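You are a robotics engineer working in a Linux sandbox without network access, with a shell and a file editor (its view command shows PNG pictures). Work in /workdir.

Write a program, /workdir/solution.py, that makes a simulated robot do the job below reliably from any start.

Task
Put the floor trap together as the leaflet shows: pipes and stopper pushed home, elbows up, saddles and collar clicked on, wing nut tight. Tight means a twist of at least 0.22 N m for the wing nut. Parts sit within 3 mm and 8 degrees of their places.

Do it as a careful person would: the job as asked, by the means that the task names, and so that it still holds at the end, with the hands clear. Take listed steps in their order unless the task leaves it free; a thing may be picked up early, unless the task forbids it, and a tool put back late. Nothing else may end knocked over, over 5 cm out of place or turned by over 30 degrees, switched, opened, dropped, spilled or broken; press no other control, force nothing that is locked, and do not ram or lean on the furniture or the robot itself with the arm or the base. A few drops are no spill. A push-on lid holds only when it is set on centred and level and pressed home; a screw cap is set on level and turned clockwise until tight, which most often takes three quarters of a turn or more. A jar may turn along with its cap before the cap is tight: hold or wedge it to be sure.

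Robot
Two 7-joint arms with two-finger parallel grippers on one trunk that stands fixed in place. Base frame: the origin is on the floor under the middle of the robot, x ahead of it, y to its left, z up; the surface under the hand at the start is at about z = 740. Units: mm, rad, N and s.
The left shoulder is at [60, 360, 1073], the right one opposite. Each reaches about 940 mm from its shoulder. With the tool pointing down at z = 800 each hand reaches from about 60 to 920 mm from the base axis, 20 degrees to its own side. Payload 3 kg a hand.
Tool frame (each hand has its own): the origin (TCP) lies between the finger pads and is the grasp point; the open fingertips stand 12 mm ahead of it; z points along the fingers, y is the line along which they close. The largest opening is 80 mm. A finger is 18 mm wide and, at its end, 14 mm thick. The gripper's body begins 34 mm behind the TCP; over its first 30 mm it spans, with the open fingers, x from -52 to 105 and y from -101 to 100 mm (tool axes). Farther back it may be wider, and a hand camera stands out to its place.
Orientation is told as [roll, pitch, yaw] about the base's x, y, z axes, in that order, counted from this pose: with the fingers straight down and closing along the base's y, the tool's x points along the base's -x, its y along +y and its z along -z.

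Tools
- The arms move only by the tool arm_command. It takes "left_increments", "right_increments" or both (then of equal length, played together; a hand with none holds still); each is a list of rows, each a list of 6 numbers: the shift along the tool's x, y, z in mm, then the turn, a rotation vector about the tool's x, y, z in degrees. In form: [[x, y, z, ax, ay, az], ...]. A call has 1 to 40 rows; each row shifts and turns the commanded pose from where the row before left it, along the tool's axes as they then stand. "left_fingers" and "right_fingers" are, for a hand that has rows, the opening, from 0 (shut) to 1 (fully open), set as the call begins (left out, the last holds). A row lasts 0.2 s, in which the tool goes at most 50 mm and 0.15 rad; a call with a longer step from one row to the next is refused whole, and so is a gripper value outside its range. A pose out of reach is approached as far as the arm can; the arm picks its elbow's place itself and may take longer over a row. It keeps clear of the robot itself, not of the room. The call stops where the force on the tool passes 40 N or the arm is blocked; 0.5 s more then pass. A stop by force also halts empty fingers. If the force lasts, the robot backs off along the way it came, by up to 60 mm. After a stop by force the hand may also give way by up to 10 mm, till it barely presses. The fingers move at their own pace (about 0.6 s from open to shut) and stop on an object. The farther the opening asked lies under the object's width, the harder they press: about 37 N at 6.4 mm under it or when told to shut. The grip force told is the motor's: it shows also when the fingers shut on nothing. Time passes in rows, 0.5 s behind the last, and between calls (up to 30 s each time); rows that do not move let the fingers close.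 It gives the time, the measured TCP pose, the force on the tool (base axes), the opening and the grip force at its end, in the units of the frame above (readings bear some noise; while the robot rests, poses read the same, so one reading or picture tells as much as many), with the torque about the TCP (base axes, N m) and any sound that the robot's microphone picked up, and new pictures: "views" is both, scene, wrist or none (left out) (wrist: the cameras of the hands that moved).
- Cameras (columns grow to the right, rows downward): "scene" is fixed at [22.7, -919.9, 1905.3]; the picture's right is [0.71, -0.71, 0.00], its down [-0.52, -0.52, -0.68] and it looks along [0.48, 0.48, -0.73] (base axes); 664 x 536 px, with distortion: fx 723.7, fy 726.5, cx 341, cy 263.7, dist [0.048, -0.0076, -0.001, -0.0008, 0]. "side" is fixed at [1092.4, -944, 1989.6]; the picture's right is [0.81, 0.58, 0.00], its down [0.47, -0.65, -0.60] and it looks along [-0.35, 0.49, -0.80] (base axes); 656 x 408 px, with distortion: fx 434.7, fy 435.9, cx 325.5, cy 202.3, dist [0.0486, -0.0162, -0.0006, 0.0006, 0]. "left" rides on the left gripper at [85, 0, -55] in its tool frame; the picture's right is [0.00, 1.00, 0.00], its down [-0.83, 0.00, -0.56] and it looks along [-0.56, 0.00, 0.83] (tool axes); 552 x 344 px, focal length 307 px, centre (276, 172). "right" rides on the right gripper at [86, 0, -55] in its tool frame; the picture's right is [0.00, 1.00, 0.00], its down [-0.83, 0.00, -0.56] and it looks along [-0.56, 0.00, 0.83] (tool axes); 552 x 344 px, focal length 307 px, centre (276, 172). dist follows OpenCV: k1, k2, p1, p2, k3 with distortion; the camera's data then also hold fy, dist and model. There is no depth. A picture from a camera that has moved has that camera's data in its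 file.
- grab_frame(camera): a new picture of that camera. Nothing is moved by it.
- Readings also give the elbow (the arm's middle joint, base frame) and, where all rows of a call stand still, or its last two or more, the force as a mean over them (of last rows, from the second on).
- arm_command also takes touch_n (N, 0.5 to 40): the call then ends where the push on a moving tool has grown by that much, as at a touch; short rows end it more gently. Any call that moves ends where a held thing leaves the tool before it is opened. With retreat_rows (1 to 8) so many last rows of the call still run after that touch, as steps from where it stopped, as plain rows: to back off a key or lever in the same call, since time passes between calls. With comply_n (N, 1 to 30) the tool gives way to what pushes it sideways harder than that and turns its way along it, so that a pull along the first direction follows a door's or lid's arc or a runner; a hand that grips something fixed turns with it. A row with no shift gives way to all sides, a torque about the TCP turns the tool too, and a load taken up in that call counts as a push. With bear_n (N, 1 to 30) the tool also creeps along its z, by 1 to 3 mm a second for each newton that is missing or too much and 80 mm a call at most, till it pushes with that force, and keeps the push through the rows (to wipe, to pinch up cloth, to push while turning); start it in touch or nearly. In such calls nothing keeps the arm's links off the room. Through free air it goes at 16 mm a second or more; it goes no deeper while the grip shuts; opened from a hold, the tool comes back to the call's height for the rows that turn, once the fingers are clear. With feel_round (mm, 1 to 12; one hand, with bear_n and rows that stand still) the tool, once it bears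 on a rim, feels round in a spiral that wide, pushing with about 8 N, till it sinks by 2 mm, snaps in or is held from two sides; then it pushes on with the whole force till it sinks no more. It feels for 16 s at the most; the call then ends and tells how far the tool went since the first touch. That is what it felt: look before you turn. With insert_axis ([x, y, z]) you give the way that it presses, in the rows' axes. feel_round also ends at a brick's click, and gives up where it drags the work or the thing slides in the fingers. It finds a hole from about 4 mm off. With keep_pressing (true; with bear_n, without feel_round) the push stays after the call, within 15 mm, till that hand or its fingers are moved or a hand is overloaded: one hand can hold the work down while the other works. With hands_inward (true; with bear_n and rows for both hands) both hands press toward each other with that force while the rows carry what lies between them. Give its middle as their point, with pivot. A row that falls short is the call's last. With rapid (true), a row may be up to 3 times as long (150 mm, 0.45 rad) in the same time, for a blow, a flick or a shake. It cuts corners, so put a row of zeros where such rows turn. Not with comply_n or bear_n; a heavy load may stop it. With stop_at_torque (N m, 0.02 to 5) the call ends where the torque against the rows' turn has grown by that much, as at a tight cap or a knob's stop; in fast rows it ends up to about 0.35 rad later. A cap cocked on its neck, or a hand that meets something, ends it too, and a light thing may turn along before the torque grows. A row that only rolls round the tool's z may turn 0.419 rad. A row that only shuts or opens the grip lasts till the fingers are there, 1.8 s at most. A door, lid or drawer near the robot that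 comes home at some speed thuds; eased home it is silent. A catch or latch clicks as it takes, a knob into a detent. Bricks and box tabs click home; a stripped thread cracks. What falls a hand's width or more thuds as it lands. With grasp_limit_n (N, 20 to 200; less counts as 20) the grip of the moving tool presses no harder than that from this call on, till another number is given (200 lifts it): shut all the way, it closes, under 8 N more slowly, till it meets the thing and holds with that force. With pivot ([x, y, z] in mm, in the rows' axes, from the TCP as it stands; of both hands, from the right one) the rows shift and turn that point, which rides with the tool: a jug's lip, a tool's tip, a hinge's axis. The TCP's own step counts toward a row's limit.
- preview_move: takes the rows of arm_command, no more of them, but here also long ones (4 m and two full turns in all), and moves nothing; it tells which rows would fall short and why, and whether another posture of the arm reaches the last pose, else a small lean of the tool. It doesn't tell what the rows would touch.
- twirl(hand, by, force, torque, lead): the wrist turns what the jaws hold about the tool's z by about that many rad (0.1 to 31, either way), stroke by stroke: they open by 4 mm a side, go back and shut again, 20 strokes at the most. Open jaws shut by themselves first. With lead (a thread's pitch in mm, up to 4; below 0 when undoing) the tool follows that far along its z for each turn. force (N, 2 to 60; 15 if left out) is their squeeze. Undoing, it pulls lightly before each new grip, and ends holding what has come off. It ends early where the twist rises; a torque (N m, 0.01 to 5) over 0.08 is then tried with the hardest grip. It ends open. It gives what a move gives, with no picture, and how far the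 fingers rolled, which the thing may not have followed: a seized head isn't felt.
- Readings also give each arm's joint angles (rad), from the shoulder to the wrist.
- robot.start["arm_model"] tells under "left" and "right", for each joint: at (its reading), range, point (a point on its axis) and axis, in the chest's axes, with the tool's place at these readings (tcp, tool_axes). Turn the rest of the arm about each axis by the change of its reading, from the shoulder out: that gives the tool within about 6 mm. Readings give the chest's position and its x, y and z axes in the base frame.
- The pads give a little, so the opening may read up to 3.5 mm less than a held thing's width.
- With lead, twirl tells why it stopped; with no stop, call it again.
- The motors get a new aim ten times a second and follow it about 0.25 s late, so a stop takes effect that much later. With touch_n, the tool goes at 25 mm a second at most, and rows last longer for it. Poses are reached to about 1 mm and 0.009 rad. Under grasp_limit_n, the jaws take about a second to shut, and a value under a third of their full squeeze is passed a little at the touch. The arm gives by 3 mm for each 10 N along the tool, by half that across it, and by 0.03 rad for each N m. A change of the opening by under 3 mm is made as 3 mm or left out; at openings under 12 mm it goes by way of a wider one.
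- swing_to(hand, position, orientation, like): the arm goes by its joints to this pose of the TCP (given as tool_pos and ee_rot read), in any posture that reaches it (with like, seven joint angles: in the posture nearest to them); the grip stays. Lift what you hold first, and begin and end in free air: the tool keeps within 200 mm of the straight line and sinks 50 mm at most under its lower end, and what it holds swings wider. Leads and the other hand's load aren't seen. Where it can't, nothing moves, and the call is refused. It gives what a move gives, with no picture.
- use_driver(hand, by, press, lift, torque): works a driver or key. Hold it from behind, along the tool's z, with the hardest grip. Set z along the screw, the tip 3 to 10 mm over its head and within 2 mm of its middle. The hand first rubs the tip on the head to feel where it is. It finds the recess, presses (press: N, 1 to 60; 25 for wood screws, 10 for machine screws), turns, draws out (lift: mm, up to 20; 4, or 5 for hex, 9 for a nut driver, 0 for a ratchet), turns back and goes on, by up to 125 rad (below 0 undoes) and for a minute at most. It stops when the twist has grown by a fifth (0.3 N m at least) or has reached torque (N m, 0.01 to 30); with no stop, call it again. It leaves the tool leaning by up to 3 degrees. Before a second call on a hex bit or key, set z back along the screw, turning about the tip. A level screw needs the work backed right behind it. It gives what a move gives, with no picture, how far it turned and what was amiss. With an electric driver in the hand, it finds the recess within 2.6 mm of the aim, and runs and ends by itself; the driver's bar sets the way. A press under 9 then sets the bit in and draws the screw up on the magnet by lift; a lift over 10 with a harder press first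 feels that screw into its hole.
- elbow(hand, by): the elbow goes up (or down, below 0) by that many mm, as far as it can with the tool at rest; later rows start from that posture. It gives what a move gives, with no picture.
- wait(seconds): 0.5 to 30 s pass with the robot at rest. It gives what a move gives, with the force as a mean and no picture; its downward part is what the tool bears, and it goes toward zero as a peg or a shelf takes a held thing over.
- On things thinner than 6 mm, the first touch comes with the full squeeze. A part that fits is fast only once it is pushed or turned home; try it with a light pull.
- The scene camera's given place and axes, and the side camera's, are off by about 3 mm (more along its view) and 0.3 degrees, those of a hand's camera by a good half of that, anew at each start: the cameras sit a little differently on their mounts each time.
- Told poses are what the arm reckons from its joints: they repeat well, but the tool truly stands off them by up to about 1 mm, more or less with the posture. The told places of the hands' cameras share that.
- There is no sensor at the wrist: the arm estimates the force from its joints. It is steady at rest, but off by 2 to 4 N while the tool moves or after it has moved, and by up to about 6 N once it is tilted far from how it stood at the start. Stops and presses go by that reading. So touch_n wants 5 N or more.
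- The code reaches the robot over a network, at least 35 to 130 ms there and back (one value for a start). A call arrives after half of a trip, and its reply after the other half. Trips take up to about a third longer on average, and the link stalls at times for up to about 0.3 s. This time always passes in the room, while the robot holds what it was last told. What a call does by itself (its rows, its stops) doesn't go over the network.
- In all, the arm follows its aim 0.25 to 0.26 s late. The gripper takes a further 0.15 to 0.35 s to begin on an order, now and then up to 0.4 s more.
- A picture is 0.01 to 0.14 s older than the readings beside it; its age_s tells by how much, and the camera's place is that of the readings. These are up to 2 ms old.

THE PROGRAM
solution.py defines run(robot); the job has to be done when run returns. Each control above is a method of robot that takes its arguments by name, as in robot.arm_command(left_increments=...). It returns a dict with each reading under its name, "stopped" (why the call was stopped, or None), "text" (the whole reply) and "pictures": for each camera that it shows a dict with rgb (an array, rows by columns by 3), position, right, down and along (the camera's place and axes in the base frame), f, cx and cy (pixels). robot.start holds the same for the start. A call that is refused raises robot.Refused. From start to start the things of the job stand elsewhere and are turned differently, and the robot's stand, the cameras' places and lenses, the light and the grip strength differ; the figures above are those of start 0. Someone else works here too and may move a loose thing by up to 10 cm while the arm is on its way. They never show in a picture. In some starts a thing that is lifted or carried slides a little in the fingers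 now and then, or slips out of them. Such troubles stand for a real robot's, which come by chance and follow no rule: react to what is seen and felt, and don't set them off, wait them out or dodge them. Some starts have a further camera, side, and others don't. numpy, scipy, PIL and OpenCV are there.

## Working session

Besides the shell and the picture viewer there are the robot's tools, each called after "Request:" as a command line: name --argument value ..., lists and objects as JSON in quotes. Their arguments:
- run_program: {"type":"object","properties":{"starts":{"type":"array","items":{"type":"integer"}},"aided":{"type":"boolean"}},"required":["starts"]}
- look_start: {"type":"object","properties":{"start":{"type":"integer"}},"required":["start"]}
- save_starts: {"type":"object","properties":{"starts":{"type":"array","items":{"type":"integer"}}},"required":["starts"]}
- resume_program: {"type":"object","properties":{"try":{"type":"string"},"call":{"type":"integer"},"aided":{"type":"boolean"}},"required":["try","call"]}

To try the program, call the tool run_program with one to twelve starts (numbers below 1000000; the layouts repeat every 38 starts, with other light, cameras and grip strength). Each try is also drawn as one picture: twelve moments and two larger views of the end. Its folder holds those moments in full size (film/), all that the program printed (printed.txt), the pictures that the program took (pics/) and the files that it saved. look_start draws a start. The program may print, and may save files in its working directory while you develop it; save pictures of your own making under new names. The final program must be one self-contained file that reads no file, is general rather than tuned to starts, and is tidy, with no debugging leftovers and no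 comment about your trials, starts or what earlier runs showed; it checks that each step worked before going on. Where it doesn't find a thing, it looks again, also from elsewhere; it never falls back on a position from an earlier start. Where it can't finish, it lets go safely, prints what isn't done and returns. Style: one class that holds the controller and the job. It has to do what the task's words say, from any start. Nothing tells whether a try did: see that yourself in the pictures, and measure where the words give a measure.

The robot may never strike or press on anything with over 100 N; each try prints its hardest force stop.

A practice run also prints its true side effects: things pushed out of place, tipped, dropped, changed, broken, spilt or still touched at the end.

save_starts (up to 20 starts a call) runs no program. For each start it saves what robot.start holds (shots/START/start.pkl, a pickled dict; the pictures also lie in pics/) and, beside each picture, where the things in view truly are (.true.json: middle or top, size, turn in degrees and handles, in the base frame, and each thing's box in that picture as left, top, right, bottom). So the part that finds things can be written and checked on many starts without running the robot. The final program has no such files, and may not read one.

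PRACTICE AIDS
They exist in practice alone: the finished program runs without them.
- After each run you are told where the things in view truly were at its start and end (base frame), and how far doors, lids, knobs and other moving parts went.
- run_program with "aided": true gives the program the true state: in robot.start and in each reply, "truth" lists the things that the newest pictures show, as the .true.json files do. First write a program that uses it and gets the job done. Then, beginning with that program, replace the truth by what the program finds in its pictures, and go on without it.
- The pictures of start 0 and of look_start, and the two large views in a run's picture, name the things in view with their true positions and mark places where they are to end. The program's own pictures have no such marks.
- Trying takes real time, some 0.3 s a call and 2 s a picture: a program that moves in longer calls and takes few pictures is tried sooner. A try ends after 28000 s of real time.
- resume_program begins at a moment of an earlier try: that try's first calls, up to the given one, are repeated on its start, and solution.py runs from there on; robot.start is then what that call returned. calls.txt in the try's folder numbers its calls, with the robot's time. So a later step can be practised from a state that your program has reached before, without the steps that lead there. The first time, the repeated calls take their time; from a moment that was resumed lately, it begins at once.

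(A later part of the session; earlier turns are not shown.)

```bash
cd /workdir; ls; wc -l src/*; cat src/p1_geometry.py src/p2_arm.py
```

```text
ba.py
base.py
crop.py
dev.py
exp.py
geo.py
kin.py
lab.py
last.sh
m_grip.py
m_parts.py
m_trap.py
m_trap2.py
m_trap3.py
m_x.py
meas.py
pics
runs
sheet.py
shots
solution.py
src
start0
t1.py
t10.py
t11.py
t12.py
t2.py
t3.py
t4.py
t5.py
t6.py
t7.py
t8.py
t9.py
tmp
truth.py
  156 src/p1_geometry.py
   56 src/p2_arm.py
  128 src/p3_models.py
  150 src/p4_vision.py
  161 src/p5_find.py
  179 src/p6_plan.py
  537 src/p7_job.py
 1367 total
from types import SimpleNamespace as Record

import cv2
import numpy as np
from scipy.spatial.transform import Rotation

# ---------------------------------------------------------------- poses (4 x 4, mm and degrees)

X, Y, Z = np.eye(3)


def shift(x=0.0, y=0.0, z=0.0):
    pose = np.eye(4)
    pose[:3, 3] = x, y, z
    return pose


def turn(axis, degrees):
    pose = np.eye(4)
    pose[:3, :3] = cv2.Rodrigues(np.radians(degrees) * np.asarray(axis, float))[0]
    return pose


def nudge(six):
    """The pose of a shift followed by a rotation vector."""
    return shift(*six[:3]) @ turn(six[3:], 1.0)


def inverse(pose):
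    back = np.eye(4)
    back[:3, :3] = pose[:3, :3].T
    back[:3, 3] = -pose[:3, :3].T @ pose[:3, 3]
    return back


def difference(a, b):
    """The shift and rotation vector, in the axes of a, that lead from a to b."""
    step = inverse(a) @ b
    return np.r_[step[:3, 3], Rotation.from_matrix(step[:3, :3]).as_rotvec(degrees=True)]


def apply(pose, points):
    return points @ pose[:3, :3].T + pose[:3, 3]


def norm(v):
    return np.sqrt(np.sum(np.square(v), axis=-1))


def unit(v):
    return v / np.maximum(norm(v), 1e-9)[..., None]


def angle(a, b):
    return np.degrees(np.arccos(np.clip(unit(a) @ unit(b), -1, 1)))


def heading(v):
    return np.degrees(np.arctan2(v[1], v[0]))


def lattice(*axes):
    return np.stack(np.meshgrid(*axes, indexing="ij"), -1).reshape(-1, len(axes))


# ---------------------------------------------------------------- solids, extruded along their own z

def tube(inner, outer, low, high, at=np.eye(4)):
    return Record(at=at, back=inverse(at), low=low, high=high, inner=inner, outer=outer, corners=None)


def prism(corners, low, high, at=np.eye(4)):
    """A convex prism; the corners run counter-clockwise."""
    corners = np.array(corners, float)
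    sides = unit(np.roll(corners, -1, 0) - corners)
    normals = np.c_[sides[:, 1], -sides[:, 0]]
    return Record(at=at, back=inverse(at), low=low, high=high, corners=corners,
                  normals=normals, offsets=np.sum(normals * corners, 1))


def box(x0, x1, y0, y1, low, high, at=np.eye(4)):
    return prism([(x0, y0), (x1, y0), (x1, y1), (x0, y1)], low, high, at)


def placed(solids, pose):
    return [Record(**{**vars(s), "at": pose @ s.at, "back": s.back @ inverse(pose)}) for s in solids]


def distance(solids, points):
    """The distance of each point from the nearest solid, negative inside; never too large."""
    nearest = np.full(len(points), np.inf)
    for s in solids:
        p = apply(s.back, points)
        along = np.maximum(s.low - p[:, 2], p[:, 2] - s.high)
        if s.corners is None:
            radius = np.hypot(p[:, 0], p[:, 1])
            across = np.maximum(radius - s.outer, s.inner - radius) if s.inner else radius - s.outer
        else:
            across = (p[:, :2] @ s.normals.T - s.offsets).max(1)
        outside = np.hypot(np.maximum(along, 0), np.maximum(across, 0))
        nearest = np.minimum(nearest, outside + np.minimum(np.maximum(along, across), 0))
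    return nearest


def inset(slab, pose, points):
    """How far within the rim of a level prism at this pose the points lie, seen from above."""
    return (slab.offsets - apply(inverse(pose), points)[..., :2] @ slab.normals.T).min(-1)


def first_hit(solids, eye, rays, shrink=0.0):
    """How many ray lengths from the eye each ray first meets a solid."""
    nearest = np.full(len(rays), np.inf)
    for s in solids:
        o, d = apply(s.back, eye), rays @ s.at[:3, :3] + 1e-9
        ends = (s.low + shrink - o[2]) / d[:, 2], (s.high - shrink - o[2]) / d[:, 2]
        enter, leave = np.maximum(np.minimum(*ends), 0), np.maximum(*ends)
        if s.corners is None:
            a, b, c = d[:, 0] ** 2 + d[:, 1] ** 2, d[:, :2] @ o[:2], o[:2] @ o[:2]
            half = np.sqrt(np.maximum(b * b - a * (c - (s.outer - shrink) ** 2), 0))
            enter, leave = np.maximum(enter, (-b - half) / a), np.minimum(leave, (-b + half) / a)
            if s.inner:
                half = np.sqrt(np.maximum(b * b - a * (c - (s.inner + shrink) ** 2), 0))
                enter = np.where(np.abs(enter * a + b) < half, (-b + half) / a, enter)
        else:
            rate = d[:, :2] @ s.normals.T + 1e-12
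            cross = (s.offsets - shrink - s.normals @ o[:2]) / rate
            enter = np.maximum(enter, np.where(rate < 0, cross, 0).max(1))
            leave = np.minimum(leave, np.where(rate > 0, cross, np.inf).min(1))
        nearest = np.where(enter < leave, np.minimum(nearest, enter), nearest)
    return nearest


def outline(solids, eye, spacing):
    """Points and tangents along the edges and the limbs that the solids show to an eye."""
    points, tangents = [], []
    for s in solids:
        lines, own, ways = [], [], []
        if s.corners is None:
            for radius in filter(None, (s.inner, s.outer)):
                a = np.linspace(0, 2 * np.pi, max(8, int(2 * np.pi * radius / spacing)), endpoint=False)
                for z in (s.low, s.high):
                    own.append(np.c_[radius * np.cos(a), radius * np.sin(a), 0 * a + z])
                    ways.append(np.c_[-np.sin(a), np.cos(a), 0 * a])
            o = apply(s.back, eye)
            a = np.arctan2(o[1], o[0]) + np.array([1, -1]) * np.arccos(min(1, s.outer / (norm(o[:2]) + 1e-9)))
            posts = s.outer * np.c_[np.cos(a), np.sin(a)]
        else:
            posts = s.corners
            lines = [((*a, z), (*b, z)) for a, b in zip(posts, np.roll(posts, -1, 0)) for z in (s.low, s.high)]
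        for a, b in np.array(lines + [((*p, s.low), (*p, s.high)) for p in posts]):
            count = int(norm(b - a) / spacing + 0.3)
            own.append(a + np.outer((np.arange(count) + 0.5) / max(count, 1), b - a))
            ways.append(np.tile(unit(b - a), (count, 1)))
        points.append(apply(s.at, np.vstack(own)))
        tangents.append(np.vstack(ways) @ s.at[:3, :3].T)
    return np.vstack(points), np.vstack(tangents)


# ---------------------------------------------------------------- the arm and the hand

DOWN = np.diag([-1.0, 1.0, -1.0, 1.0])  # the tool with its fingers straight down
PAD = 4.0  # the middle of the pads lies this far ahead of the TCP
CAMERA = shift(85, 0, -55) @ turn(Y, -34) @ turn(Z, 90)  # the hand's camera, about, in the tool's frame


def arm_chain(start, hand):
    model, chest = start["arm_model"][hand], np.eye(4)
    chest[:3, :3], chest[:3, 3] = np.transpose(start["chest axes"]), start["chest position"]
    tool = shift(*model["tcp"])
    tool[:3, :3] = Rotation.from_matrix(np.transpose(model["tool_axes"])).as_matrix()
    return Record(at=np.array(model["at"]), limits=np.array(model["range"]), tool=chest @ tool,
                  points=apply(chest, np.array(model["point"])), axes=unit(np.array(model["axis"])) @ chest[:3, :3].T)


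def forward(chain, joints):
    """For rows of joint angles: the tool's poses, and a point on each joint's axis and that axis."""
    count = len(joints)
    vectors = (joints - chain.at)[:, :, None] * chain.axes
    turns = Rotation.from_rotvec(vectors.reshape(-1, 3)).as_matrix().reshape(count, 7, 3, 3)
    steps = np.tile(np.eye(4), (count, 7, 1, 1))
    steps[..., :3, :3], steps[..., :3, 3] = turns, chain.points - np.einsum("nkij,kj->nki", turns, chain.points)
    for k in range(1, 7):
        steps[:, k] = steps[:, k - 1] @ steps[:, k]
    points = np.einsum("nkij,kj->nki", steps[..., :3, :3], chain.points) + steps[..., :3, 3]
    return steps[:, 6] @ chain.tool, points, np.einsum("nkij,kj->nki", steps[..., :3, :3], chain.axes)


def postures(chain, tools):
    """Joint angles, with the elbow up, for each of the tool's poses, and whether they reach it with room to spare."""
    tools = np.asarray(tools)
    joints = np.tile([0.0, 0.5, 0.0, 1.7, 0.0, 0.9, 0.0], (len(tools), 1))
    away = tools[:, :3, 3] - 150 * tools[:, :3, 2] - chain.points[0]
    joints[:, 0] = np.arctan2(away[:, 1], away[:, 0]) * np.sign(chain.axes[0, 2])
    straighten = np.array([0, 0, 1.0, 0, 0.3, 0, 0])
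    for step in range(16):
        now, points, axes = forward(chain, joints)
        twist = Rotation.from_matrix(tools[:, :3, :3] @ now[:, :3, :3].transpose(0, 2, 1))
        if step == 0:
            quaternion = twist.as_quat()
            joints[:, 6] = 2 * np.arctan2(np.sum(quaternion[:, :3] * axes[:, 6], 1), quaternion[:, 3])
            continue
        error = np.c_[(tools[:, :3, 3] - now[:, :3, 3]) / 300, twist.as_rotvec()]
        jacobian = np.concatenate([np.cross(axes, now[:, None, :3, 3] - points) / 300, axes], 2)
        pull = straighten * 0.02 * 0.6 ** step
        damping = pull + (0.02 * 0.6 ** step + 0.1 * norm(error) ** 2)[:, None]
        normal = jacobian @ jacobian.transpose(0, 2, 1) + damping[:, None] * np.eye(7)
        joints += np.linalg.solve(normal, jacobian @ error[..., None] - (pull * joints)[..., None])[..., 0]
        joints[:, 3] = np.maximum(joints[:, 3], 0.55)
    middle = chain.limits[6].mean()
    joints[:, 6] = (joints[:, 6] - middle + np.pi) % (2 * np.pi) - np.pi + middle
    spare = np.minimum(joints - chain.limits[:, 0], chain.limits[:, 1] - joints).min(1)
    return joints, (norm(error) < 3e-3) & (spare > 0.1) & (joints[:, 3] > 0.68)
```

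```bash
cd /workdir; cat src/p3_models.py src/p4_vision.py
```

```text
# ---------------------------------------------------------------- the things of the job

TABLE, BOARD = 740.0, 12.0  # the table's height, and the thickness of the trap's board
LYING = turn(Y, 90)  # puts a solid's z along x
ACROSS = np.array([[0, 0, 1, 0], [1, 0, 0, 0], [0, 1, 0, 0], [0, 0, 0, 1.0]])  # a profile in y and z
BENCH = box(-198, 470, -598, 598, -60, -BOARD)  # the bench top, in the frame of the trap that is screwed onto it
INLETS, BLANK = (-72, 72, -144), 144  # where the sockets point


def trap_solids():
    """The origin lies on the board, under the rod; the outlet's socket points along x."""
    solids = [box(-164.5, 104.5, -194.4, 194.4, -BOARD, 0), tube(51.6, 55, 0, 105), tube(0, 4, 0, 169.8),
              tube(27.3, 29, 50, 85, shift(z=62) @ LYING)]
    solids += [tube(22.3, 24, 50, 81, turn(Z, a) @ shift(z=25) @ LYING) for a in (*INLETS, BLANK)]
    for foot in (turn(Z, a) @ shift(103, y) for a in INLETS for y in (31, -31)):
        solids += [tube(0, 8, 0, 3, foot), tube(0, 3.2, 3, 21, foot)]
    return solids


def saddle_solids():
    a = np.radians(np.linspace(0, 180, 9))
    arch = [prism([(r * np.cos(k), 22 + r * np.sin(k)) for r, k in ((21.2, u), (26.5, u), (26.5, v), (21.2, v))],
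                  -7, 7, ACROSS) for u, v in zip(a, a[1:])]
    return arch + [box(-7, 7, -14, 14, 45, 58)] + [tube(5, 7.8, 0, 24, shift(y=y)) for y in (31, -31)]


def octagon(radius):
    a = np.radians(22.5 + 45 * np.arange(8))
    return radius / np.cos(np.pi / 8) * np.c_[np.cos(a), np.sin(a)]


def finger_solids(width):
    """Both fingers, in the tool's frame."""
    near = width / 2
    tip = [(near, -8), (near + 14, -8), (near + 13, 12), (near, 12)]
    root = [(near + 4, -34), (near + 25, -34), (near + 24, -22), (near + 14, -8), (near + 2, -8)]
    return [prism(profile, -half, half, turn(Z, a) @ ACROSS) for a in (0, 180) for profile, half in ((tip, 9), (root, 10.5))]


def rest(height, pitch=0.0, roll=0.0):
    return shift(z=height) @ turn(Y, pitch) @ turn(X, roll)


def pinch(frame, width, cost=0.0, gap=6.0):
    """A place where the pads can take a part: at the frame's origin, closing along its y."""
    return Record(frame=frame, width=width, cost=cost, opening=min(80.0, width + 2 * gap))


def kind(solids, colour, rests, pinches=(), count=1, yaws=range(0, 360, 15), holder=()):
    """A kind of thing: how it may rest on a surface (first in its holder, if any), and the yaws that look different."""
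    return Record(solids=solids, colour=colour, rests=rests, pinches=pinches, count=count, yaws=np.array(yaws),
                  holder=list(holder), points=outline(solids, 1000 * Z, 6)[0], grips=None, postures={})


WING = [(7, 3.2), (17.2, 5.5), (21.7, 17.9), (14.2, 21.1), (7, 11.4)]
KINDS = {
    "trap": kind(trap_solids(), "brown", [rest(BOARD)], yaws=range(0, 360, 10)),
    "leaflet": kind([box(0, 3, -210, 210, 0, 297)], "pale", [rest(1, 26.8)], yaws=range(-60, 61, 5),
                    holder=[box(-8, 8, -216, 216, 0, 303, rest(1, 26.8))]),
    "lid": kind(
        [tube(4.4, 50, 0, 7), tube(4.4, 58, 7, 11), tube(4.4, 16, 11, 25)], "pale", [rest(0)],
        [pinch(turn(Z, a) @ shift(z=z), 32, (z - 21) / 5, 9) for a in range(0, 180, 30) for z in (21, 23.5)], yaws=[0]),
    "branch": kind(
        [tube(16.8, 20, -97.5, -31.5, LYING), tube(0, 23.5, -31.5, 0, LYING), tube(21.7, 23.5, -17, 52),
         box(-17, 17, -17, 17, -25, -21)], "pale", [rest(25, -3.3)],
        [pinch(shift(z=z) @ turn(Z, a), 47, (z - 19) / 12 + abs(a) / 30) for z in (19, 31, 43) for a in (0, 30, -30, 90)]
        + [pinch(shift(-52), 40, 1.0)], count=3, yaws=range(0, 360, 10)),
    "outlet": kind(
        [tube(21.8, 25, -50, 26, LYING), tube(25.1, 28.5, 26, 50, LYING)], "pale", [rest(31.3, -1.7), rest(27.3, -2.6)],
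        [pinch(shift(x) @ turn(X, roll), width, cost, gap)
         for x, width, cost in ((-34, 50, 1), (-18, 50, 0.4), (-2, 50, 0), (12, 50, 0.2), (38, 57, 0.6))
         for roll, gap in ((0, 6), (0, 15), (15, 11), (-15, 11))], holder=[box(-48, 32, -33, 33, 0, 14)]),
    "stopper": kind(
        [tube(0, 20, -21.5, -3.4, LYING), prism(octagon(22.7), -3.4, 21.5, LYING)], "pale", [rest(22.7)],
        [pinch(shift(x, 0, z), 45.4, (x - 10) / 15 + z / 10) for x in (10, 13.5, 17) for z in (0, 6)]
        + [pinch(shift(z=z) @ turn(Z, 90), 43, 1.0) for z in (3, 15)]),
    "collar": kind(
        [tube(55.4, 58.8, 0, 8), tube(51.6, 58.8, 8, 38)], "grey", [rest(0)],
        [pinch(turn(Z, a) @ shift(0, 54, z), 9.6, (z - 31) / 10) for a in range(0, 360, 20) for z in (31, 35)], yaws=[0]),
    "baffle": kind(
        [box(-2, 2, -42, 42, 0, 69.5), box(-2, 2, -16, 16, 69.5, 86)], "blue", [rest(4.2, 2.1)],
        [pinch(shift(z=80.5), 32), pinch(shift(z=82.5), 32, 0.5)], holder=[box(-18, 18, -50, 50, 0, 21)]),
    "bung": kind(
        [tube(0, 20, 0, 14), tube(0, 23.5, 14, 17), box(-15, 15, -6, 6, 17, 33)], "red", [rest(0)],
        [pinch(shift(z=z) @ turn(Z, a), width, (z - 27) / 10 + a / 200) for z in (27, 30.5) for a, width in ((0, 12), (90, 30))],
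        count=3, yaws=range(0, 180, 15)),
    "saddle": kind(
        saddle_solids(), "black", [rest(8.3, 91), rest(0)],
        [pinch(shift(x, 0, z), 28, abs(x) / 10 + (z - 53) / 10) for x in (0, 5, -5) for z in (53, 56)]
        + [pinch(shift(-5, y, 8), 15.6, 1) for y in (31, -31)] + [pinch(shift(-5, 0, 49.5) @ turn(X, 90), 17, 1)]
        + [pinch(shift(-5, 0, 22) @ turn(X, a) @ shift(y=23), 7.5, 1.5) for a in (32, 148)], count=3),
    "nut": kind(
        [tube(4.15, 9, 0, 12)] + [prism(WING, -2, 2, turn(Z, a) @ turn(X, 90)) for a in (0, 180)], "brass", [rest(0)],
        [pinch(shift(z=z), 18, (z - 11) / 3 + (8 - gap) / 4, gap) for z in (11, 13.5) for gap in (8, 4)]
        + [pinch(shift(z=17) @ turn(Z, 90), 43, 3)], yaws=range(0, 180, 15)),
}


def goal(name, seats, way, depth, finish, lean=50):
    """Where a part goes: the poses that count as its place, each with a cost, and the last stretch of its way there."""
    return Record(kind=KINDS[name], name=name, seats=np.array([seat for seat, _ in seats]), costs=[cost for _, cost in seats],
                  way=way, depth=depth, finish=finish, lean=lean)


def upright(name, place, step, depth, finish, lean=50):
    return goal(name, [(place @ turn(Z, a), 0) for a in range(0, 360, step)], -Z, depth, finish, lean)


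def socket(name, bearing, radius, height, depth, rolls=(0,)):
    place = turn(Z, bearing) @ shift(radius, 0, height)
    return goal(name, [(place @ turn(X, roll), abs(roll) / 60) for roll in rolls], -place[:3, 0], depth, "snap")


def leaflet_steps():
    """The goals in the leaflet's order, in the trap's frame."""
    return [
        upright("baffle", shift(24, 0, 56), 180, 49, "slide"),
        socket("outlet", 0, 109, 62, 26, range(-40, 41, 10)),
        socket("stopper", BLANK, 80.5, 25, 22, (0, 15, -15)),
        *(socket("branch", a, 156.5, 25, 22) for a in INLETS),
        *(upright("saddle", turn(Z, a) @ shift(103, 0, 3), 180, 20, "snap") for a in INLETS),
        *(upright("bung", turn(Z, a) @ shift(156.5, 0, 63) @ turn(Z, 90 - a), 180, 14, "snap") for a in INLETS),
        upright("collar", shift(z=97), 20, 8, "press"),
        upright("lid", shift(z=128), 30, 42, "rest"),
        upright("nut", shift(z=161), 30, 9, "screw", lean=1),
    ]


# ---------------------------------------------------------------- fitting models to the edges in pictures

def make_view(picture, tool, width):
    told = np.eye(4)
    told[:3] = np.transpose([picture[name] for name in ("right", "down", "along", "position")])
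    told[:3, :3] = Rotation.from_matrix(told[:3, :3]).as_matrix()
    rgb = cv2.GaussianBlur(np.asarray(picture["rgb"], np.float32), (0, 0), 0.7) + 12
    return Record(tool=tool, told=told, pose=told, f=picture["f"], centre=np.array([picture["cx"], picture["cy"]]) - 0.5,
                  size=np.array(rgb.shape[1::-1]), rgb=rgb, likeness={}, fingers=placed(finger_solids(width), tool),
                  slopes=[cv2.Sobel(rgb, -1, dx, 1 - dx, scale=0.125) for dx in (1, 0)])


def project(view, points):
    """Pixels and depths of points, and which of them lie within the picture."""
    seen = (points - view.pose[:3, 3]) @ view.pose[:3, :3]
    depth = np.maximum(seen[..., 2], 1.0)
    pixels = view.centre + view.f * seen[..., :2] / depth[..., None]
    return pixels, depth, (depth > 20) & np.all((pixels > 2) & (pixels < view.size - 3), axis=-1)


def sample(image, pixels):
    pixels = pixels.astype(np.float32)
    return cv2.remap(image, pixels[..., 0], pixels[..., 1], cv2.INTER_LINEAR, borderMode=cv2.BORDER_REPLICATE)


def visible_edges(view, solids, others):
    """The model's edge points that a view shows: each with its pixel, its outward normal there, and a weight."""
    eye = view.pose[:3, 3]
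    away = np.median([norm(s.at[:3, 3] - eye) for s in solids])
    points, tangents = outline(solids, eye, np.clip(4 * away / view.f, 1.2, 5))
    inside = project(view, points)[2]
    points, tangents = points[inside], tangents[inside]
    rays = points - eye
    sides, length = unit(np.cross(rays, tangents)), norm(rays)
    one, other = (first_hit(solids, eye, rays + k * sides) for k in (0.7, -0.7))
    sides[other > one] *= -1
    beyond = np.maximum(one, other) * length - length
    free = (first_hit(others, eye, rays, -1.0) * length > length - 4) & (first_hit(view.fingers, eye, rays, -1.5) > 1)
    keep = free & (beyond > -1.5) & (norm(np.cross(unit(rays), tangents)) > 0.25)
    points, tangents, sides = points[keep], tangents[keep], sides[keep]
    pixels, depth, _ = project(view, points)
    normals = unit(project(view, points + 0.1 * tangents)[0] - pixels)[:, ::-1] * [1, -1]
    gain = 10 * np.sum((project(view, points + 0.1 * sides)[0] - pixels) * normals, 1, keepdims=True)
    return Record(points=points, pixels=pixels, normals=normals * np.sign(gain), rates=sides * np.abs(gain),
                  weights=np.where(beyond[keep] > 5, 1.0, 0.35), slack=np.hypot(0.6, 0.25 * view.f / depth))


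def edge_peaks(view, edges, steps):
    """Across each edge point, at these offsets in pixels: how clear an edge peaks there, and exactly where."""
    at = edges.pixels[:, None] + edges.normals[:, None] * steps[:, None]
    dx, dy = (sample(slope, at) for slope in view.slopes)
    nx, ny = edges.normals.T[:, :, None, None]
    across, along = norm(dx * nx + dy * ny), norm(dy * nx - dx * ny)
    before, after = np.roll(across, 1, 1), np.roll(across, -1, 1)
    strength = (across - 1.5 * along) / sample(view.rgb, at).mean(2) - 0.008
    strength = np.maximum(strength, 0) * (across >= before) * (across > after)
    strength[:, [0, -1]] = 0
    offset = 0.5 * (after - before) / np.maximum(2 * across - before - after, 1e-6)
    return strength / (strength + 0.03), steps + np.clip(offset, -0.5, 0.5) * (steps[1] - steps[0])


def best_offsets(clarity, places, rates, weights, slack, prior, generator):
    """The motion, in standard deviations, that brings most edge points onto peaks: by annealed random search."""
    count, middle = rates.shape[1], places.shape[1] // 2
    mean, spread = np.zeros(count), np.eye(count) * 1.2
    rows = np.arange(len(rates))[:, None] * places.shape[1]
    for stage in range(6):
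        tolerance = max(1.0, 0.22 * np.median(norm(rates @ spread))) / 0.7
        blurred = clarity.astype(np.float32)
        for _ in range(3):
            wider = cv2.GaussianBlur(clarity.astype(np.float32), (0, 1), tolerance, borderType=cv2.BORDER_CONSTANT)
            blurred = np.minimum(wider * tolerance * 2.5, cv2.dilate(blurred, np.ones((1, 2 * int(tolerance) + 1))))
        tries = mean + generator.standard_normal((900 if stage == 0 else 300, count)) @ spread.T
        tries[0], tries[1] = mean, 0
        columns = np.clip(rates @ tries.T / 0.7 + middle + 0.5, 0, 2 * middle).astype(int)
        scores = weights @ blurred.ravel()[rows + columns] / weights.sum() - prior * np.sum((tries - 0) ** 2, 1)
        best = tries[np.argsort(-scores)[:20]]
        mean = best[0]
        spread = np.linalg.cholesky((best - mean).T @ (best - mean) / 20 + 0.05 * spread @ spread.T)
    return mean


def fit(solids, pose, frame, leeway, views, others=(), rounds=3):
    """Moves a model, by about so many mm and degrees in a frame's axes, till its edges lie on those in the views."""
    leeway = np.array(leeway, float)
    free, total, generator = leeway > 0, np.zeros(6), np.random.default_rng(0)
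    result = Record(pose=pose, quality=0.0, seen=0.0, moved=total, information=np.zeros((6, 6)))
    for stage in range(rounds):
        model = placed(solids, result.pose)
        sights = [(view, visible_edges(view, model, others)) for view in views]
        sights = [(view, edges) for view, edges in sights if len(edges.points) > 3]
        if not sights:
            result.quality = 0.0
            break
        points, push, weights, slack = (np.concatenate([getattr(edges, name) for _, edges in sights])
                                        for name in ("points", "rates", "weights", "slack"))
        twist = np.radians(np.cross(points - frame[:3, 3] - frame[:3, :3] @ total[:3], push))
        full = np.c_[push @ frame[:3, :3], twist @ frame[:3, :3]]
        rates, scale = (full * leeway)[:, free], (1.0, 0.25, 0.0)[min(stage, 2)]
        steps = 0.7 * np.arange(-(reach := int(np.clip(3.5 * scale * norm(rates).max(), 7, 90))), reach + 1)
        clarity, places = map(np.vstack, zip(*(edge_peaks(view, edges, steps) for view, edges in sights)))
        step = np.zeros(free.sum())
        if scale:
            few = slice(None, None, 1 + len(rates) // 350)
            step = scale * best_offsets(clarity[few], places[few], scale * rates[few], weights[few], slack[few],
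                                        0.004 * scale ** 2, generator)
        for width in (1.6, 1.3, 1.0, 1.0):
            gaps = places - (rates @ step)[:, None]
            support = clarity * np.exp(-0.5 * (gaps / (width * slack[:, None])) ** 2)
            pick = np.arange(len(gaps)), support.argmax(1)
            trust = weights * support[pick] / slack ** 2 * min(0.3, 60 / len(rates))
            normal = (rates.T * trust) @ rates + np.eye(len(step))
            step += np.linalg.solve(normal, rates.T @ (trust * gaps[pick]) - step - total[free] / leeway[free])
        total[free] += step * leeway[free]
        result = Record(pose=frame @ nudge(total) @ inverse(frame) @ pose, quality=weights @ support[pick] / weights.sum(),
                        seen=weights.sum(), moved=total, information=(full.T * trust) @ full)
    return result


def calibrate(views, trap, others=()):
    """From one hand's views of the trap: how its camera truly sits on its mount, and where the trap stands."""
    mount, doubt = np.zeros(6), np.array([3, 3, 3, 0.2, 0.2, 0.2, 9, 9, 0.5, 0.02, 0.02, 3])
    for leeway in ([4, 4, 4, 0.4, 0.4, 1.0], [1.5, 1.5, 1.5, 0.4, 0.4, 0.5]):
        frame = trap @ shift(z=40)
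        normal = np.diag(doubt ** -2.0)
        pull = -normal @ np.r_[mount, 0, 0, trap[2, 3] - TABLE - BOARD, 0, 0, 0]
        for view in views:
            view.pose = view.told @ nudge(mount)
            found = fit(KINDS["trap"].solids, trap, frame, leeway, [view], others)
            if found.quality > 0.25 and found.seen > 300:
                camera = inverse(frame) @ view.pose
                effect = np.transpose([difference(np.eye(4), camera @ nudge(e) @ inverse(camera)) for e in np.eye(6) / 100])
                rates = np.c_[-100 * effect, np.eye(6)]
                noise = np.linalg.inv(found.information + 0.01 * np.eye(6)) + np.diag([0.25] * 3 + [0.05] * 3) ** 2
                normal += rates.T @ np.linalg.solve(noise, rates)
                pull += rates.T @ np.linalg.solve(noise, found.moved)
        step = np.linalg.solve(normal, pull)
        mount, trap = mount + step[:6], trap @ shift(*step[6:9]) @ turn(Z, step[11])
    for view in views:
        view.pose = view.told @ nudge(mount)
    return mount, trap


def pad_offset(views):
    """How far the open fingers truly stand from the told TCP, in the tool's axes."""
    pads = [box(-9.4, 9.4, *sorted((k * 40.5, k * 48.7)), -4.8, 9.1) for k in (1, -1)]
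    riding = [Record(**{**vars(view), "pose": inverse(view.tool) @ view.pose, "fingers": []}) for view in views]
    return fit(pads, np.eye(4), np.eye(4), [1.2, 1.2, 1.2, 0, 0, 0], riding).pose
```

```bash
cd /workdir; cat src/p5_find.py src/p6_plan.py
```

```text
# ---------------------------------------------------------------- finding things by their colours

CELL, LAYER, CORNER, CELLS = 4.0, 6.0, np.array([380.0, -780.0]), (190, 390)  # the grid over the table
SPOTS = lattice(*(a + CELL * np.arange(n) for a, n in zip(CORNER, CELLS)), [TABLE]).reshape(*CELLS, 3)
COLOURS = {  # against the table's wood: the ranges of greyness, redness and brightness
    "pale": ((0.19, 0.55), (-1, 0.0), (-0.9, 9)), "grey": ((0.15, 0.55), (-1, 0.0), (-9, 0.45)),
    "black": ((0.13, 0.55), (-1, 0.02), (-9, -0.25)), "blue": ((0.47, 9), (-1, 0.0), (-9, 9)),
    "red": ((-9, 9), (0.25, 9), (-9, 9)), "brass": ((-9, -0.2), (-1, 0.3), (-9, 9)),
    "brown": ((-0.04, 0.17), (0.022, 0.2), (-9, 0.2)),
}


def tones(rgb):
    red, green, blue = np.moveaxis(np.log(rgb), -1, 0)
    return np.stack([blue - red, red - green, (red + green + blue) / 3], -1)


def wood_tones(views):
    """The tones of the table, which fills most of these views."""
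    grid = lattice(np.arange(500, 950, 8.0), np.arange(-600, 600, 8.0), [TABLE])
    pixels = [(view, *project(view, grid)) for view in views]
    found = np.vstack([tones(sample(view.rgb, at[inside][None])[0]) for view, at, _, inside in pixels if inside.any()])
    return np.median(found[found[:, 0] < np.percentile(found[:, 0], 55)], 0)


def likeness(view, colour):
    """For each pixel, from 0 to 1, how much it looks like the colour."""
    if colour not in view.likeness:
        low, high = np.transpose(COLOURS[colour])
        tone = tones(view.rgb) - view.wood
        inside = np.minimum(tone - low, high - tone) / [0.1, 0.05, 0.4]
        view.likeness[colour] = np.clip(0.5 + inside.min(-1), 0, 1).astype(np.float32)
    return view.likeness[colour]


def uncovered(view, solids):
    """A picture that is 0 where the fingers or these solids show, and 1 elsewhere."""
    mask = np.ones(view.rgb.shape[:2], np.float32)
    for solid in (*view.fingers, *solids):
        pixels, depth, inside = project(view, outline([solid], view.pose[:3, 3], 8)[0])
        if inside.any():
            hull = cv2.convexHull(pixels[depth > 20].round().astype(np.int32))
            cv2.fillConvexPoly(mask, hull, 0)
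    return cv2.erode(mask, np.ones((3, 3)))


def colour_volume(views, colour, known, layers):
    """For the cells of each layer over the table: what share of the views that see them show the colour there."""
    sums = np.zeros((layers, *CELLS, 2), np.float32)
    for view in views:
        free = uncovered(view, known)
        image = np.dstack([likeness(view, colour) * free, free])
        lens = np.array([[view.f, 0, view.centre[0]], [0, view.f, view.centre[1]], [0, 0, 1]]) @ inverse(view.pose)[:3]
        for k in range(layers):
            plane = lens @ [[0, CELL, CORNER[0]], [CELL, 0, CORNER[1]], [0, 0, TABLE + (k + 0.5) * LAYER], [0, 0, 1]]
            depth = plane[2, 0] * np.arange(CELLS[1]) + plane[2, 1] * np.arange(CELLS[0])[:, None] + plane[2, 2]
            layer = cv2.warpPerspective(image, plane, CELLS[::-1], flags=cv2.INTER_LINEAR | cv2.WARP_INVERSE_MAP)
            sums[k] += layer * np.where(depth > 20, (300 / np.maximum(depth, 200)) ** 2, 0).astype(np.float32)[..., None]
    return sums[..., 0] / (sums[..., 1] + 0.25)


def stencil(solids, count=70):
    """Points inside a resting model and points just around it, low enough to lie within the layers."""
    edges = outline(solids, 1000 * Z, 10)[0]
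    low, high = edges.min(0) - [14, 14, 0], np.minimum(edges.max(0) + [14, 14, 0], [999, 999, 83])
    points = np.random.default_rng(0).uniform(np.maximum(low, [-999, -999, 0]), high, (12000, 3))
    gaps = distance(solids, points)
    return points[gaps < 0.5][:count], points[(gaps > 5) & (gaps < 13)][:count]


def guesses(kind, resting, volume, floor, allowed, count):
    """The poses at which the kind's shape best fills its colour's volume; the floor tells the surface's layer."""
    inside, around = stencil(placed(kind.solids, resting))
    points = np.vstack([inside, around])
    weights = np.r_[np.full(len(inside), 1 / len(inside)), np.full(len(around), -0.7 / len(around))].astype(np.float32)
    yaws = kind.yaws
    padded, scores = np.pad(volume, ((0, 0), (70, 70), (70, 70))), np.zeros((len(yaws), *CELLS), np.float32)
    for level in np.unique(floor[allowed]):
        rows, columns = np.nonzero(allowed & (floor == level))
        a, b, c, d = rows.min(), rows.max() + 1, columns.min(), columns.max() + 1
        for yaw, score in zip(yaws, scores):
            cells = (apply(turn(Z, yaw), points) / [CELL, CELL, LAYER] + [70.5, 70.5, level]).astype(int)
            total = sum(w * padded[k, a + i:b + i, c + j:d + j] for w, (i, j, k) in zip(weights, cells))
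            np.copyto(score[a:b, c:d], total, where=(allowed & (floor == level))[a:b, c:d])
    found = []
    for _ in range(count):
        k, i, j = np.unravel_index(scores.argmax(), scores.shape)
        if scores[k, i, j] > 0.05:
            found.append((scores[k, i, j], shift(*(CORNER + CELL * np.array([i, j])), TABLE + floor[i, j] * LAYER)
                          @ turn(Z, yaws[k]) @ resting))
        scores[np.arange(k - 2, k + 3) % len(yaws), max(i - 4, 0):i + 5, max(j - 4, 0):j + 5] = 0
    return found


def contrast(solids, colour, views, others):
    """How much more of the colour the views show just inside the model's outline than just outside it."""
    gains = [np.zeros(1)]
    for view in views:
        edges = visible_edges(view, solids, others)
        rim = edges.weights == 1
        if rim.any():
            steps = edges.normals[rim, None] * edges.slack[rim, None, None] * np.array([-2.6, 2.6])[:, None]
            gains.append(sample(likeness(view, colour), edges.pixels[rim, None] + steps) @ [1, -1])
    return np.concatenate(gains).mean()


def best_views(views, point, others, count):
    """The views that show a point nearest and unhidden."""
    def rank(view):
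        eye, (pixel, depth, inside) = view.pose[:3, 3], project(view, point)
        hidden = first_hit([*view.fingers, *others], eye, (point - eye)[None])[0] < 0.9
        return depth * (1 + (np.abs(pixel - view.centre) / view.centre).max() ** 4) + 1e3 * hidden + 1e4 * (not inside)

    return sorted(views, key=rank)[:count]


def middle_of(kind, pose):
    return apply(pose, (kind.points.min(0) + kind.points.max(0)) / 2)


def settle(kind, pose, views, others, leeway, rounds=3):
    """Fits a thing that rests on a level surface, and rates the fit."""
    middle = middle_of(kind, pose)
    spin = 140 * leeway / max(50.0, norm(np.ptp(kind.points, axis=0))) * (len(kind.yaws) > 1)
    views = best_views(views, np.minimum(middle, (np.inf, np.inf, TABLE + 50)), others, 4)
    found = fit(kind.solids, pose, shift(*middle), [leeway, leeway, 0, 0, 0, spin], views, others, rounds)
    found.score = found.quality + 0.5 * contrast(placed(kind.solids, found.pose), kind.colour, views, others)
    return found


def refine(kind, pose, views, others, leeway=3):
    """The best of the fits that start from a pose, turned about its middle in steps of 45 degrees."""
    middle = shift(*middle_of(kind, pose))
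    tries = [middle @ turn(Z, yaw) @ inverse(middle) @ pose for yaw in kind.yaws if yaw % 45 == 0]
    best = max((settle(kind, pose, views, others, leeway, 2) for pose in tries), key=lambda found: found.score)
    return settle(kind, best.pose, views, others, 1.5)


def overlap(kind, pose, solids):
    """The share of a model's outline that lies within these solids."""
    return np.mean(distance(solids, apply(pose, kind.points)) < -0.5)


def search(kind, views, known, floor, allowed, count):
    """The best rated places, apart from each other, where things of a kind rest; no more than count."""
    volume = colour_volume(views, kind.colour, known, 16)
    tries = [guess for resting in kind.rests for guess in guesses(kind, resting, volume, floor, allowed, 3 + 4 * count)]
    tries = [pose for _, pose in sorted(tries, key=lambda guess: -guess[0])[:5 + 5 * count]]
    leeway = 4 if kind.pinches else 15
    fits = sorted((settle(kind, pose, views, known, leeway, 2) for pose in tries), key=lambda found: -found.score)
    places, taken = [], list(known)
    for found in fits:
        apart = all(norm(middle_of(kind, found.pose) - middle_of(kind, other.pose)) > 36 for other in places)
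        if len(places) < count and apart and overlap(kind, found.pose, taken) < 0.03:
            places.append(refine(kind, found.pose, views, known) if kind.pinches else settle(kind, found.pose, views, known, 6))
            taken += placed(kind.solids, places[-1].pose)
    for view in views:
        view.likeness.clear()
    return places


# ---------------------------------------------------------------- room for the hand

FINE, ORIGIN, EXTENT = 2.0, np.array([250.0, -850.0]), (520, 850)  # the grid of the height maps
MARGINS = ((2, 1), (4, 3), (12, 8), (26, 18))  # sideways and upward


def relief(solids):
    """Height maps of the table with these solids on it, one for each margin."""
    heights = np.full(EXTENT, TABLE, np.float32)
    for solid in solids:
        eye = solid.at[:3, 3] + 1e5 * Z
        rim = (outline([solid], eye, 10)[0][:, :2] - ORIGIN) / FINE
        (a, c), (b, d) = np.clip([rim.min(0) - 2, rim.max(0) + 4], 0, EXTENT).astype(int)
        rays = lattice(ORIGIN[0] + FINE * np.arange(a, b), ORIGIN[1] + FINE * np.arange(c, d), [TABLE]) - eye
        tops = eye[2] + rays[:, 2] * first_hit([solid], eye, rays, -0.5) - 0.5
        heights[a:b, c:d] = np.maximum(heights[a:b, c:d], tops.reshape(b - a, d - c))
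    discs = [cv2.getStructuringElement(cv2.MORPH_ELLIPSE, (int(2 * side / FINE) + 1,) * 2) for side, _ in MARGINS]
    return np.stack([cv2.dilate(heights, disc) + up for disc, (_, up) in zip(discs, MARGINS)])


def headroom(ground, points, margins):
    cells = np.clip((points[..., :2] - ORIGIN) / FINE + 0.5, 0, np.subtract(EXTENT, 1)).astype(np.int32)
    return points[..., 2] - ground[margins, cells[..., 0], cells[..., 1]]


def crowding(ground, points, margins):
    """A cost for each row of points: endless where one is within its margin, and growing with those within the next."""
    near = np.sum(headroom(ground, points, margins + 1) < 0, -1)
    return np.where(headroom(ground, points, margins).min(-1) < 0, np.inf, np.log1p(near) / 3)


def crust(low, high, spacing=12):
    """Points all over the faces of a box."""
    points = lattice(*(np.linspace(a, b, 2 + int((b - a) / spacing)) for a, b in zip(low, high)))
    return points[np.any(np.isclose(points, low) | np.isclose(points, high), 1)]


def body_points():
    """The gripper's body, the box on its back, the camera and its stalk."""
    body = crust((-17, -101, -100), (17, 101, -34))
    body[:, 0] *= np.interp(body[:, 2], (-100, -34), (1.8, 1))
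    return np.vstack([body, crust((-52, -18, -80), (-30, 18, -44)), crust((72, -13, -82), (108, 13, -47)),
                      np.linspace((25, 0, -88), (75, 0, -64), 5)])


BODY, FINGERS = body_points(), outline(finger_solids(2), -1000 * Z, 6)[0]
BOWL = np.vstack([-Z] + [apply(turn(Z, a) @ turn(Y, tilt), -Z) for tilt, step in ((30, 60), (60, 36), (90, 30))
                         for a in range(0, 360, step)])  # the lower half of a ball


def finger_points(width):
    return FINGERS + np.multiply.outer(np.asarray(width) / 2 - 1, np.sign(FINGERS) * Y)


def hand_points(tools, *widths):
    """Points on the hand, with its fingers at each of these widths, and the margin that each needs."""
    points = np.concatenate([np.broadcast_to(BODY, (len(tools), *BODY.shape)), *map(finger_points, widths)], 1)
    return points @ tools[:, :3, :3].transpose(0, 2, 1) + tools[:, None, :3, 3], 1 * (np.arange(points.shape[1]) < len(BODY))


def arm_points(chain, joints):
    """Points under the last link, the wrist and the forearm, and the margin that they need."""
    tools, points, axes = forward(chain, joints)
    elbow, wrist, side = points[:, 3], points[:, 5], axes[:, 5]
    balls = [(tools[:, :3] @ (0, y, z, 1), radius) for y, z, radius in ((-62, -128, 26), (0, -140, 45), (0, -185, 45), (0, -245, 45))]
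    balls += [(wrist + side * out + (elbow - wrist) * back, 56) for out, back in
              ((0, 0), (40, 0), (75, 0), (70, 0.13), (55, 0.26), (35, 0.4), (10, 0.55))]
    return np.concatenate([middle[:, None] + radius * BOWL for middle, radius in balls], 1), 2


# ---------------------------------------------------------------- choosing grips and ways

def grips_of(kind):
    """The tool's poses, in the part's frame, at which shut fingers meet the part at one of its pinches alone."""
    if kind.grips is None:
        grips = [Record(**vars(p), tool=p.frame @ turn(Y, lean) @ DOWN @ turn(Z, flip) @ shift(z=-PAD))
                 for p in kind.pinches for lean in range(0, 360, 10) for flip in (0, 180)]
        grips = [g for g in grips if distance(kind.solids, apply(g.tool, finger_points(g.width))).min() > -0.8]
        for grip in grips:
            seen = apply(inverse(grip.tool @ CAMERA), kind.points)
            grip.cost += 1 - np.mean(np.all(np.abs(seen[:, :2]) < seen[:, 2:] * (0.9, 0.56), 1))
        kind.grips = Record(**{name: np.array([getattr(g, name) for g in grips]) for name in ("tool", "width", "opening", "cost")})
    return kind.grips


def leaning(tools):
    return np.degrees(np.arccos(np.clip(-tools[..., 2, 2], -1, 1)))


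def own_costs(kind, pose):
    """For each grip, the cost of the hand's lean and of its passing the part itself, straight down or up."""
    key = tuple(pose[2, :3].round(2) + 0.0)
    if key not in kind.postures:
        grips, raised = grips_of(kind), shift(*([700, 0, 1000] - pose[:3, 3])) @ pose
        tools = raised @ grips.tool
        costs = crowding(relief(placed(kind.solids, raised)), *hand_points(tools, grips.opening))
        kind.postures[key] = np.where(leaning(tools) < 85, 0.3 * costs + (leaning(tools) / 30) ** 2, np.inf)
    return kind.postures[key]


def tool_costs(chain, tools, ground, *widths):
    """For each of the tool's poses, the cost of how near the arm comes to its limits and to the things."""
    costs = np.full(len(tools), np.inf)
    near = np.flatnonzero(norm(tools[:, :3] @ (0, 0, -207, 1) - chain.points[0]) < 815)
    for part in np.array_split(near, 1 + len(near) // 500):
        costs[part] = crowding(ground, *hand_points(tools[part], *(width[part] for width in widths)))
    free = np.flatnonzero(np.isfinite(costs))
    for part in np.array_split(free, 1 + len(free) // 1000) if len(free) else ():
        joints, reached = postures(chain, tools[part])
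        strain = 3 * np.maximum(0.95 - joints[:, 3], 0) + 0.2 * joints[:, 4] ** 2
        costs[part] += np.where(reached, strain + crowding(ground, *arm_points(chain, joints)), np.inf)
    return costs


def holding_costs(chain, kind, poses, wanted, ground):
    """The cost of holding a part at each of these poses (rows) by each of the wanted grips (columns)."""
    grips = grips_of(kind)
    costs = np.where(wanted, [own_costs(kind, pose) for pose in poses], np.inf)
    row, column = np.nonzero(np.isfinite(costs))
    costs[row, column] += tool_costs(chain, poses[row] @ grips.tool[column], ground, grips.opening[column], grips.width[column])
    return costs


def cheapest(costs, count=50):
    return np.isfinite(costs) & (np.argsort(np.argsort(costs)) < count)


def taking_costs(chains, kind, pose, ground):
    """The cost of taking a part where it rests, for each arm (rows) and grip (columns)."""
    return np.vstack([holding_costs(chain, kind, pose[None], True, ground) for chain in chains]) + grips_of(kind).cost


def seating_costs(chains, goal, ground):
    """The cost of bringing a part home, for each arm, seat and grip."""
    grips, entries = grips_of(goal.kind), shift(*-goal.way * (goal.depth + 8)) @ goal.seats
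    level = leaning(goal.seats[:, None] @ grips.tool) <= goal.lean
    seats = [holding_costs(chain, goal.kind, goal.seats, level, ground) for chain in chains]
    entries = [holding_costs(chain, goal.kind, entries, np.isfinite(costs), ground) for chain, costs in zip(chains, seats)]
    return np.maximum(seats, entries) + np.c_[goal.costs] + grips.cost


def best_leg(takes, gives, ends, last):
    """The cheapest arm, grip and end to bring a part to."""
    totals = takes[:, None] + gives
    arm, end, grip = np.unravel_index(totals.argmin(), totals.shape)
    return Record(cost=totals[arm, end, grip], arm=arm, grip=grip, end=ends[end], last=last)


def detour(chains, kind, takes, gives, stops, ground):
    """The best leg to one of the stops: from where one more leg leads home, or else where the part lies handier."""
    holds = np.array([holding_costs(chain, kind, stops, cheapest(take) | cheapest(give), ground)
                      for chain, take, give in zip(chains, takes, gives)])
    handier = 30 + norm(stops[:, :2, 3] - (550, 0)) / 100 + 12 * (stops[:, 2, :3] @ kind.rests[-1][2, :3] < 0.9)
    return best_leg(takes, holds + np.c_[np.minimum((holds + gives[:, None]).min((0, 2)), handier)] + 4, stops, False)


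def free_stops(kind, trap, ground, count=14):
    """Poses, spread over the bench, at which a part can be set down clear of all else, on the board or beside it."""
    lies = [turn(Z, yaw) @ resting for resting in kind.rests[bool(kind.holder):] for yaw in range(0, 360, 30)]
    if not lies:
        return []
    lies = np.array([shift(*-middle_of(kind, lie)[:2]) @ lie for lie in lies])
    shadows = np.array([apply(lie, kind.points[::3]) * (1, 1, 0) for lie in lies])
    spots = lattice(np.arange(460, 860, 20.0), np.arange(-600, 601, 20.0), [TABLE])
    spots = spots[inset(BENCH, trap, spots) > 65]
    edges = np.array([inset(KINDS["trap"].solids[0], trap, shadows + spot) for spot in spots])
    raised = inset(KINDS["trap"].solids[0], trap, spots) > 0
    spots[:, 2] += BOARD * raised
    fits = np.where(raised[:, None], edges.min(2) > 3, edges.max(2) < -15)
    fits &= [headroom(ground, shadows + spot, 2).min(1) > -MARGINS[2][1] - 1 for spot in spots]
    around = np.minimum(headroom(ground, spots[:, None] + 70 * BOWL[-12:], 3) + MARGINS[3][1], 0).mean(1)
    merit, stops = fits.mean(1) + around / 50 - spots[:, 0] / 500, []
    for _ in range(count):
        best = np.argmax(np.where(fits.any(1), merit, -np.inf))
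        stops += list(shift(*spots[best]) @ lies[fits[best]])
        fits[norm(spots - spots[best]) < 90] = False
    return np.array(stops)
```

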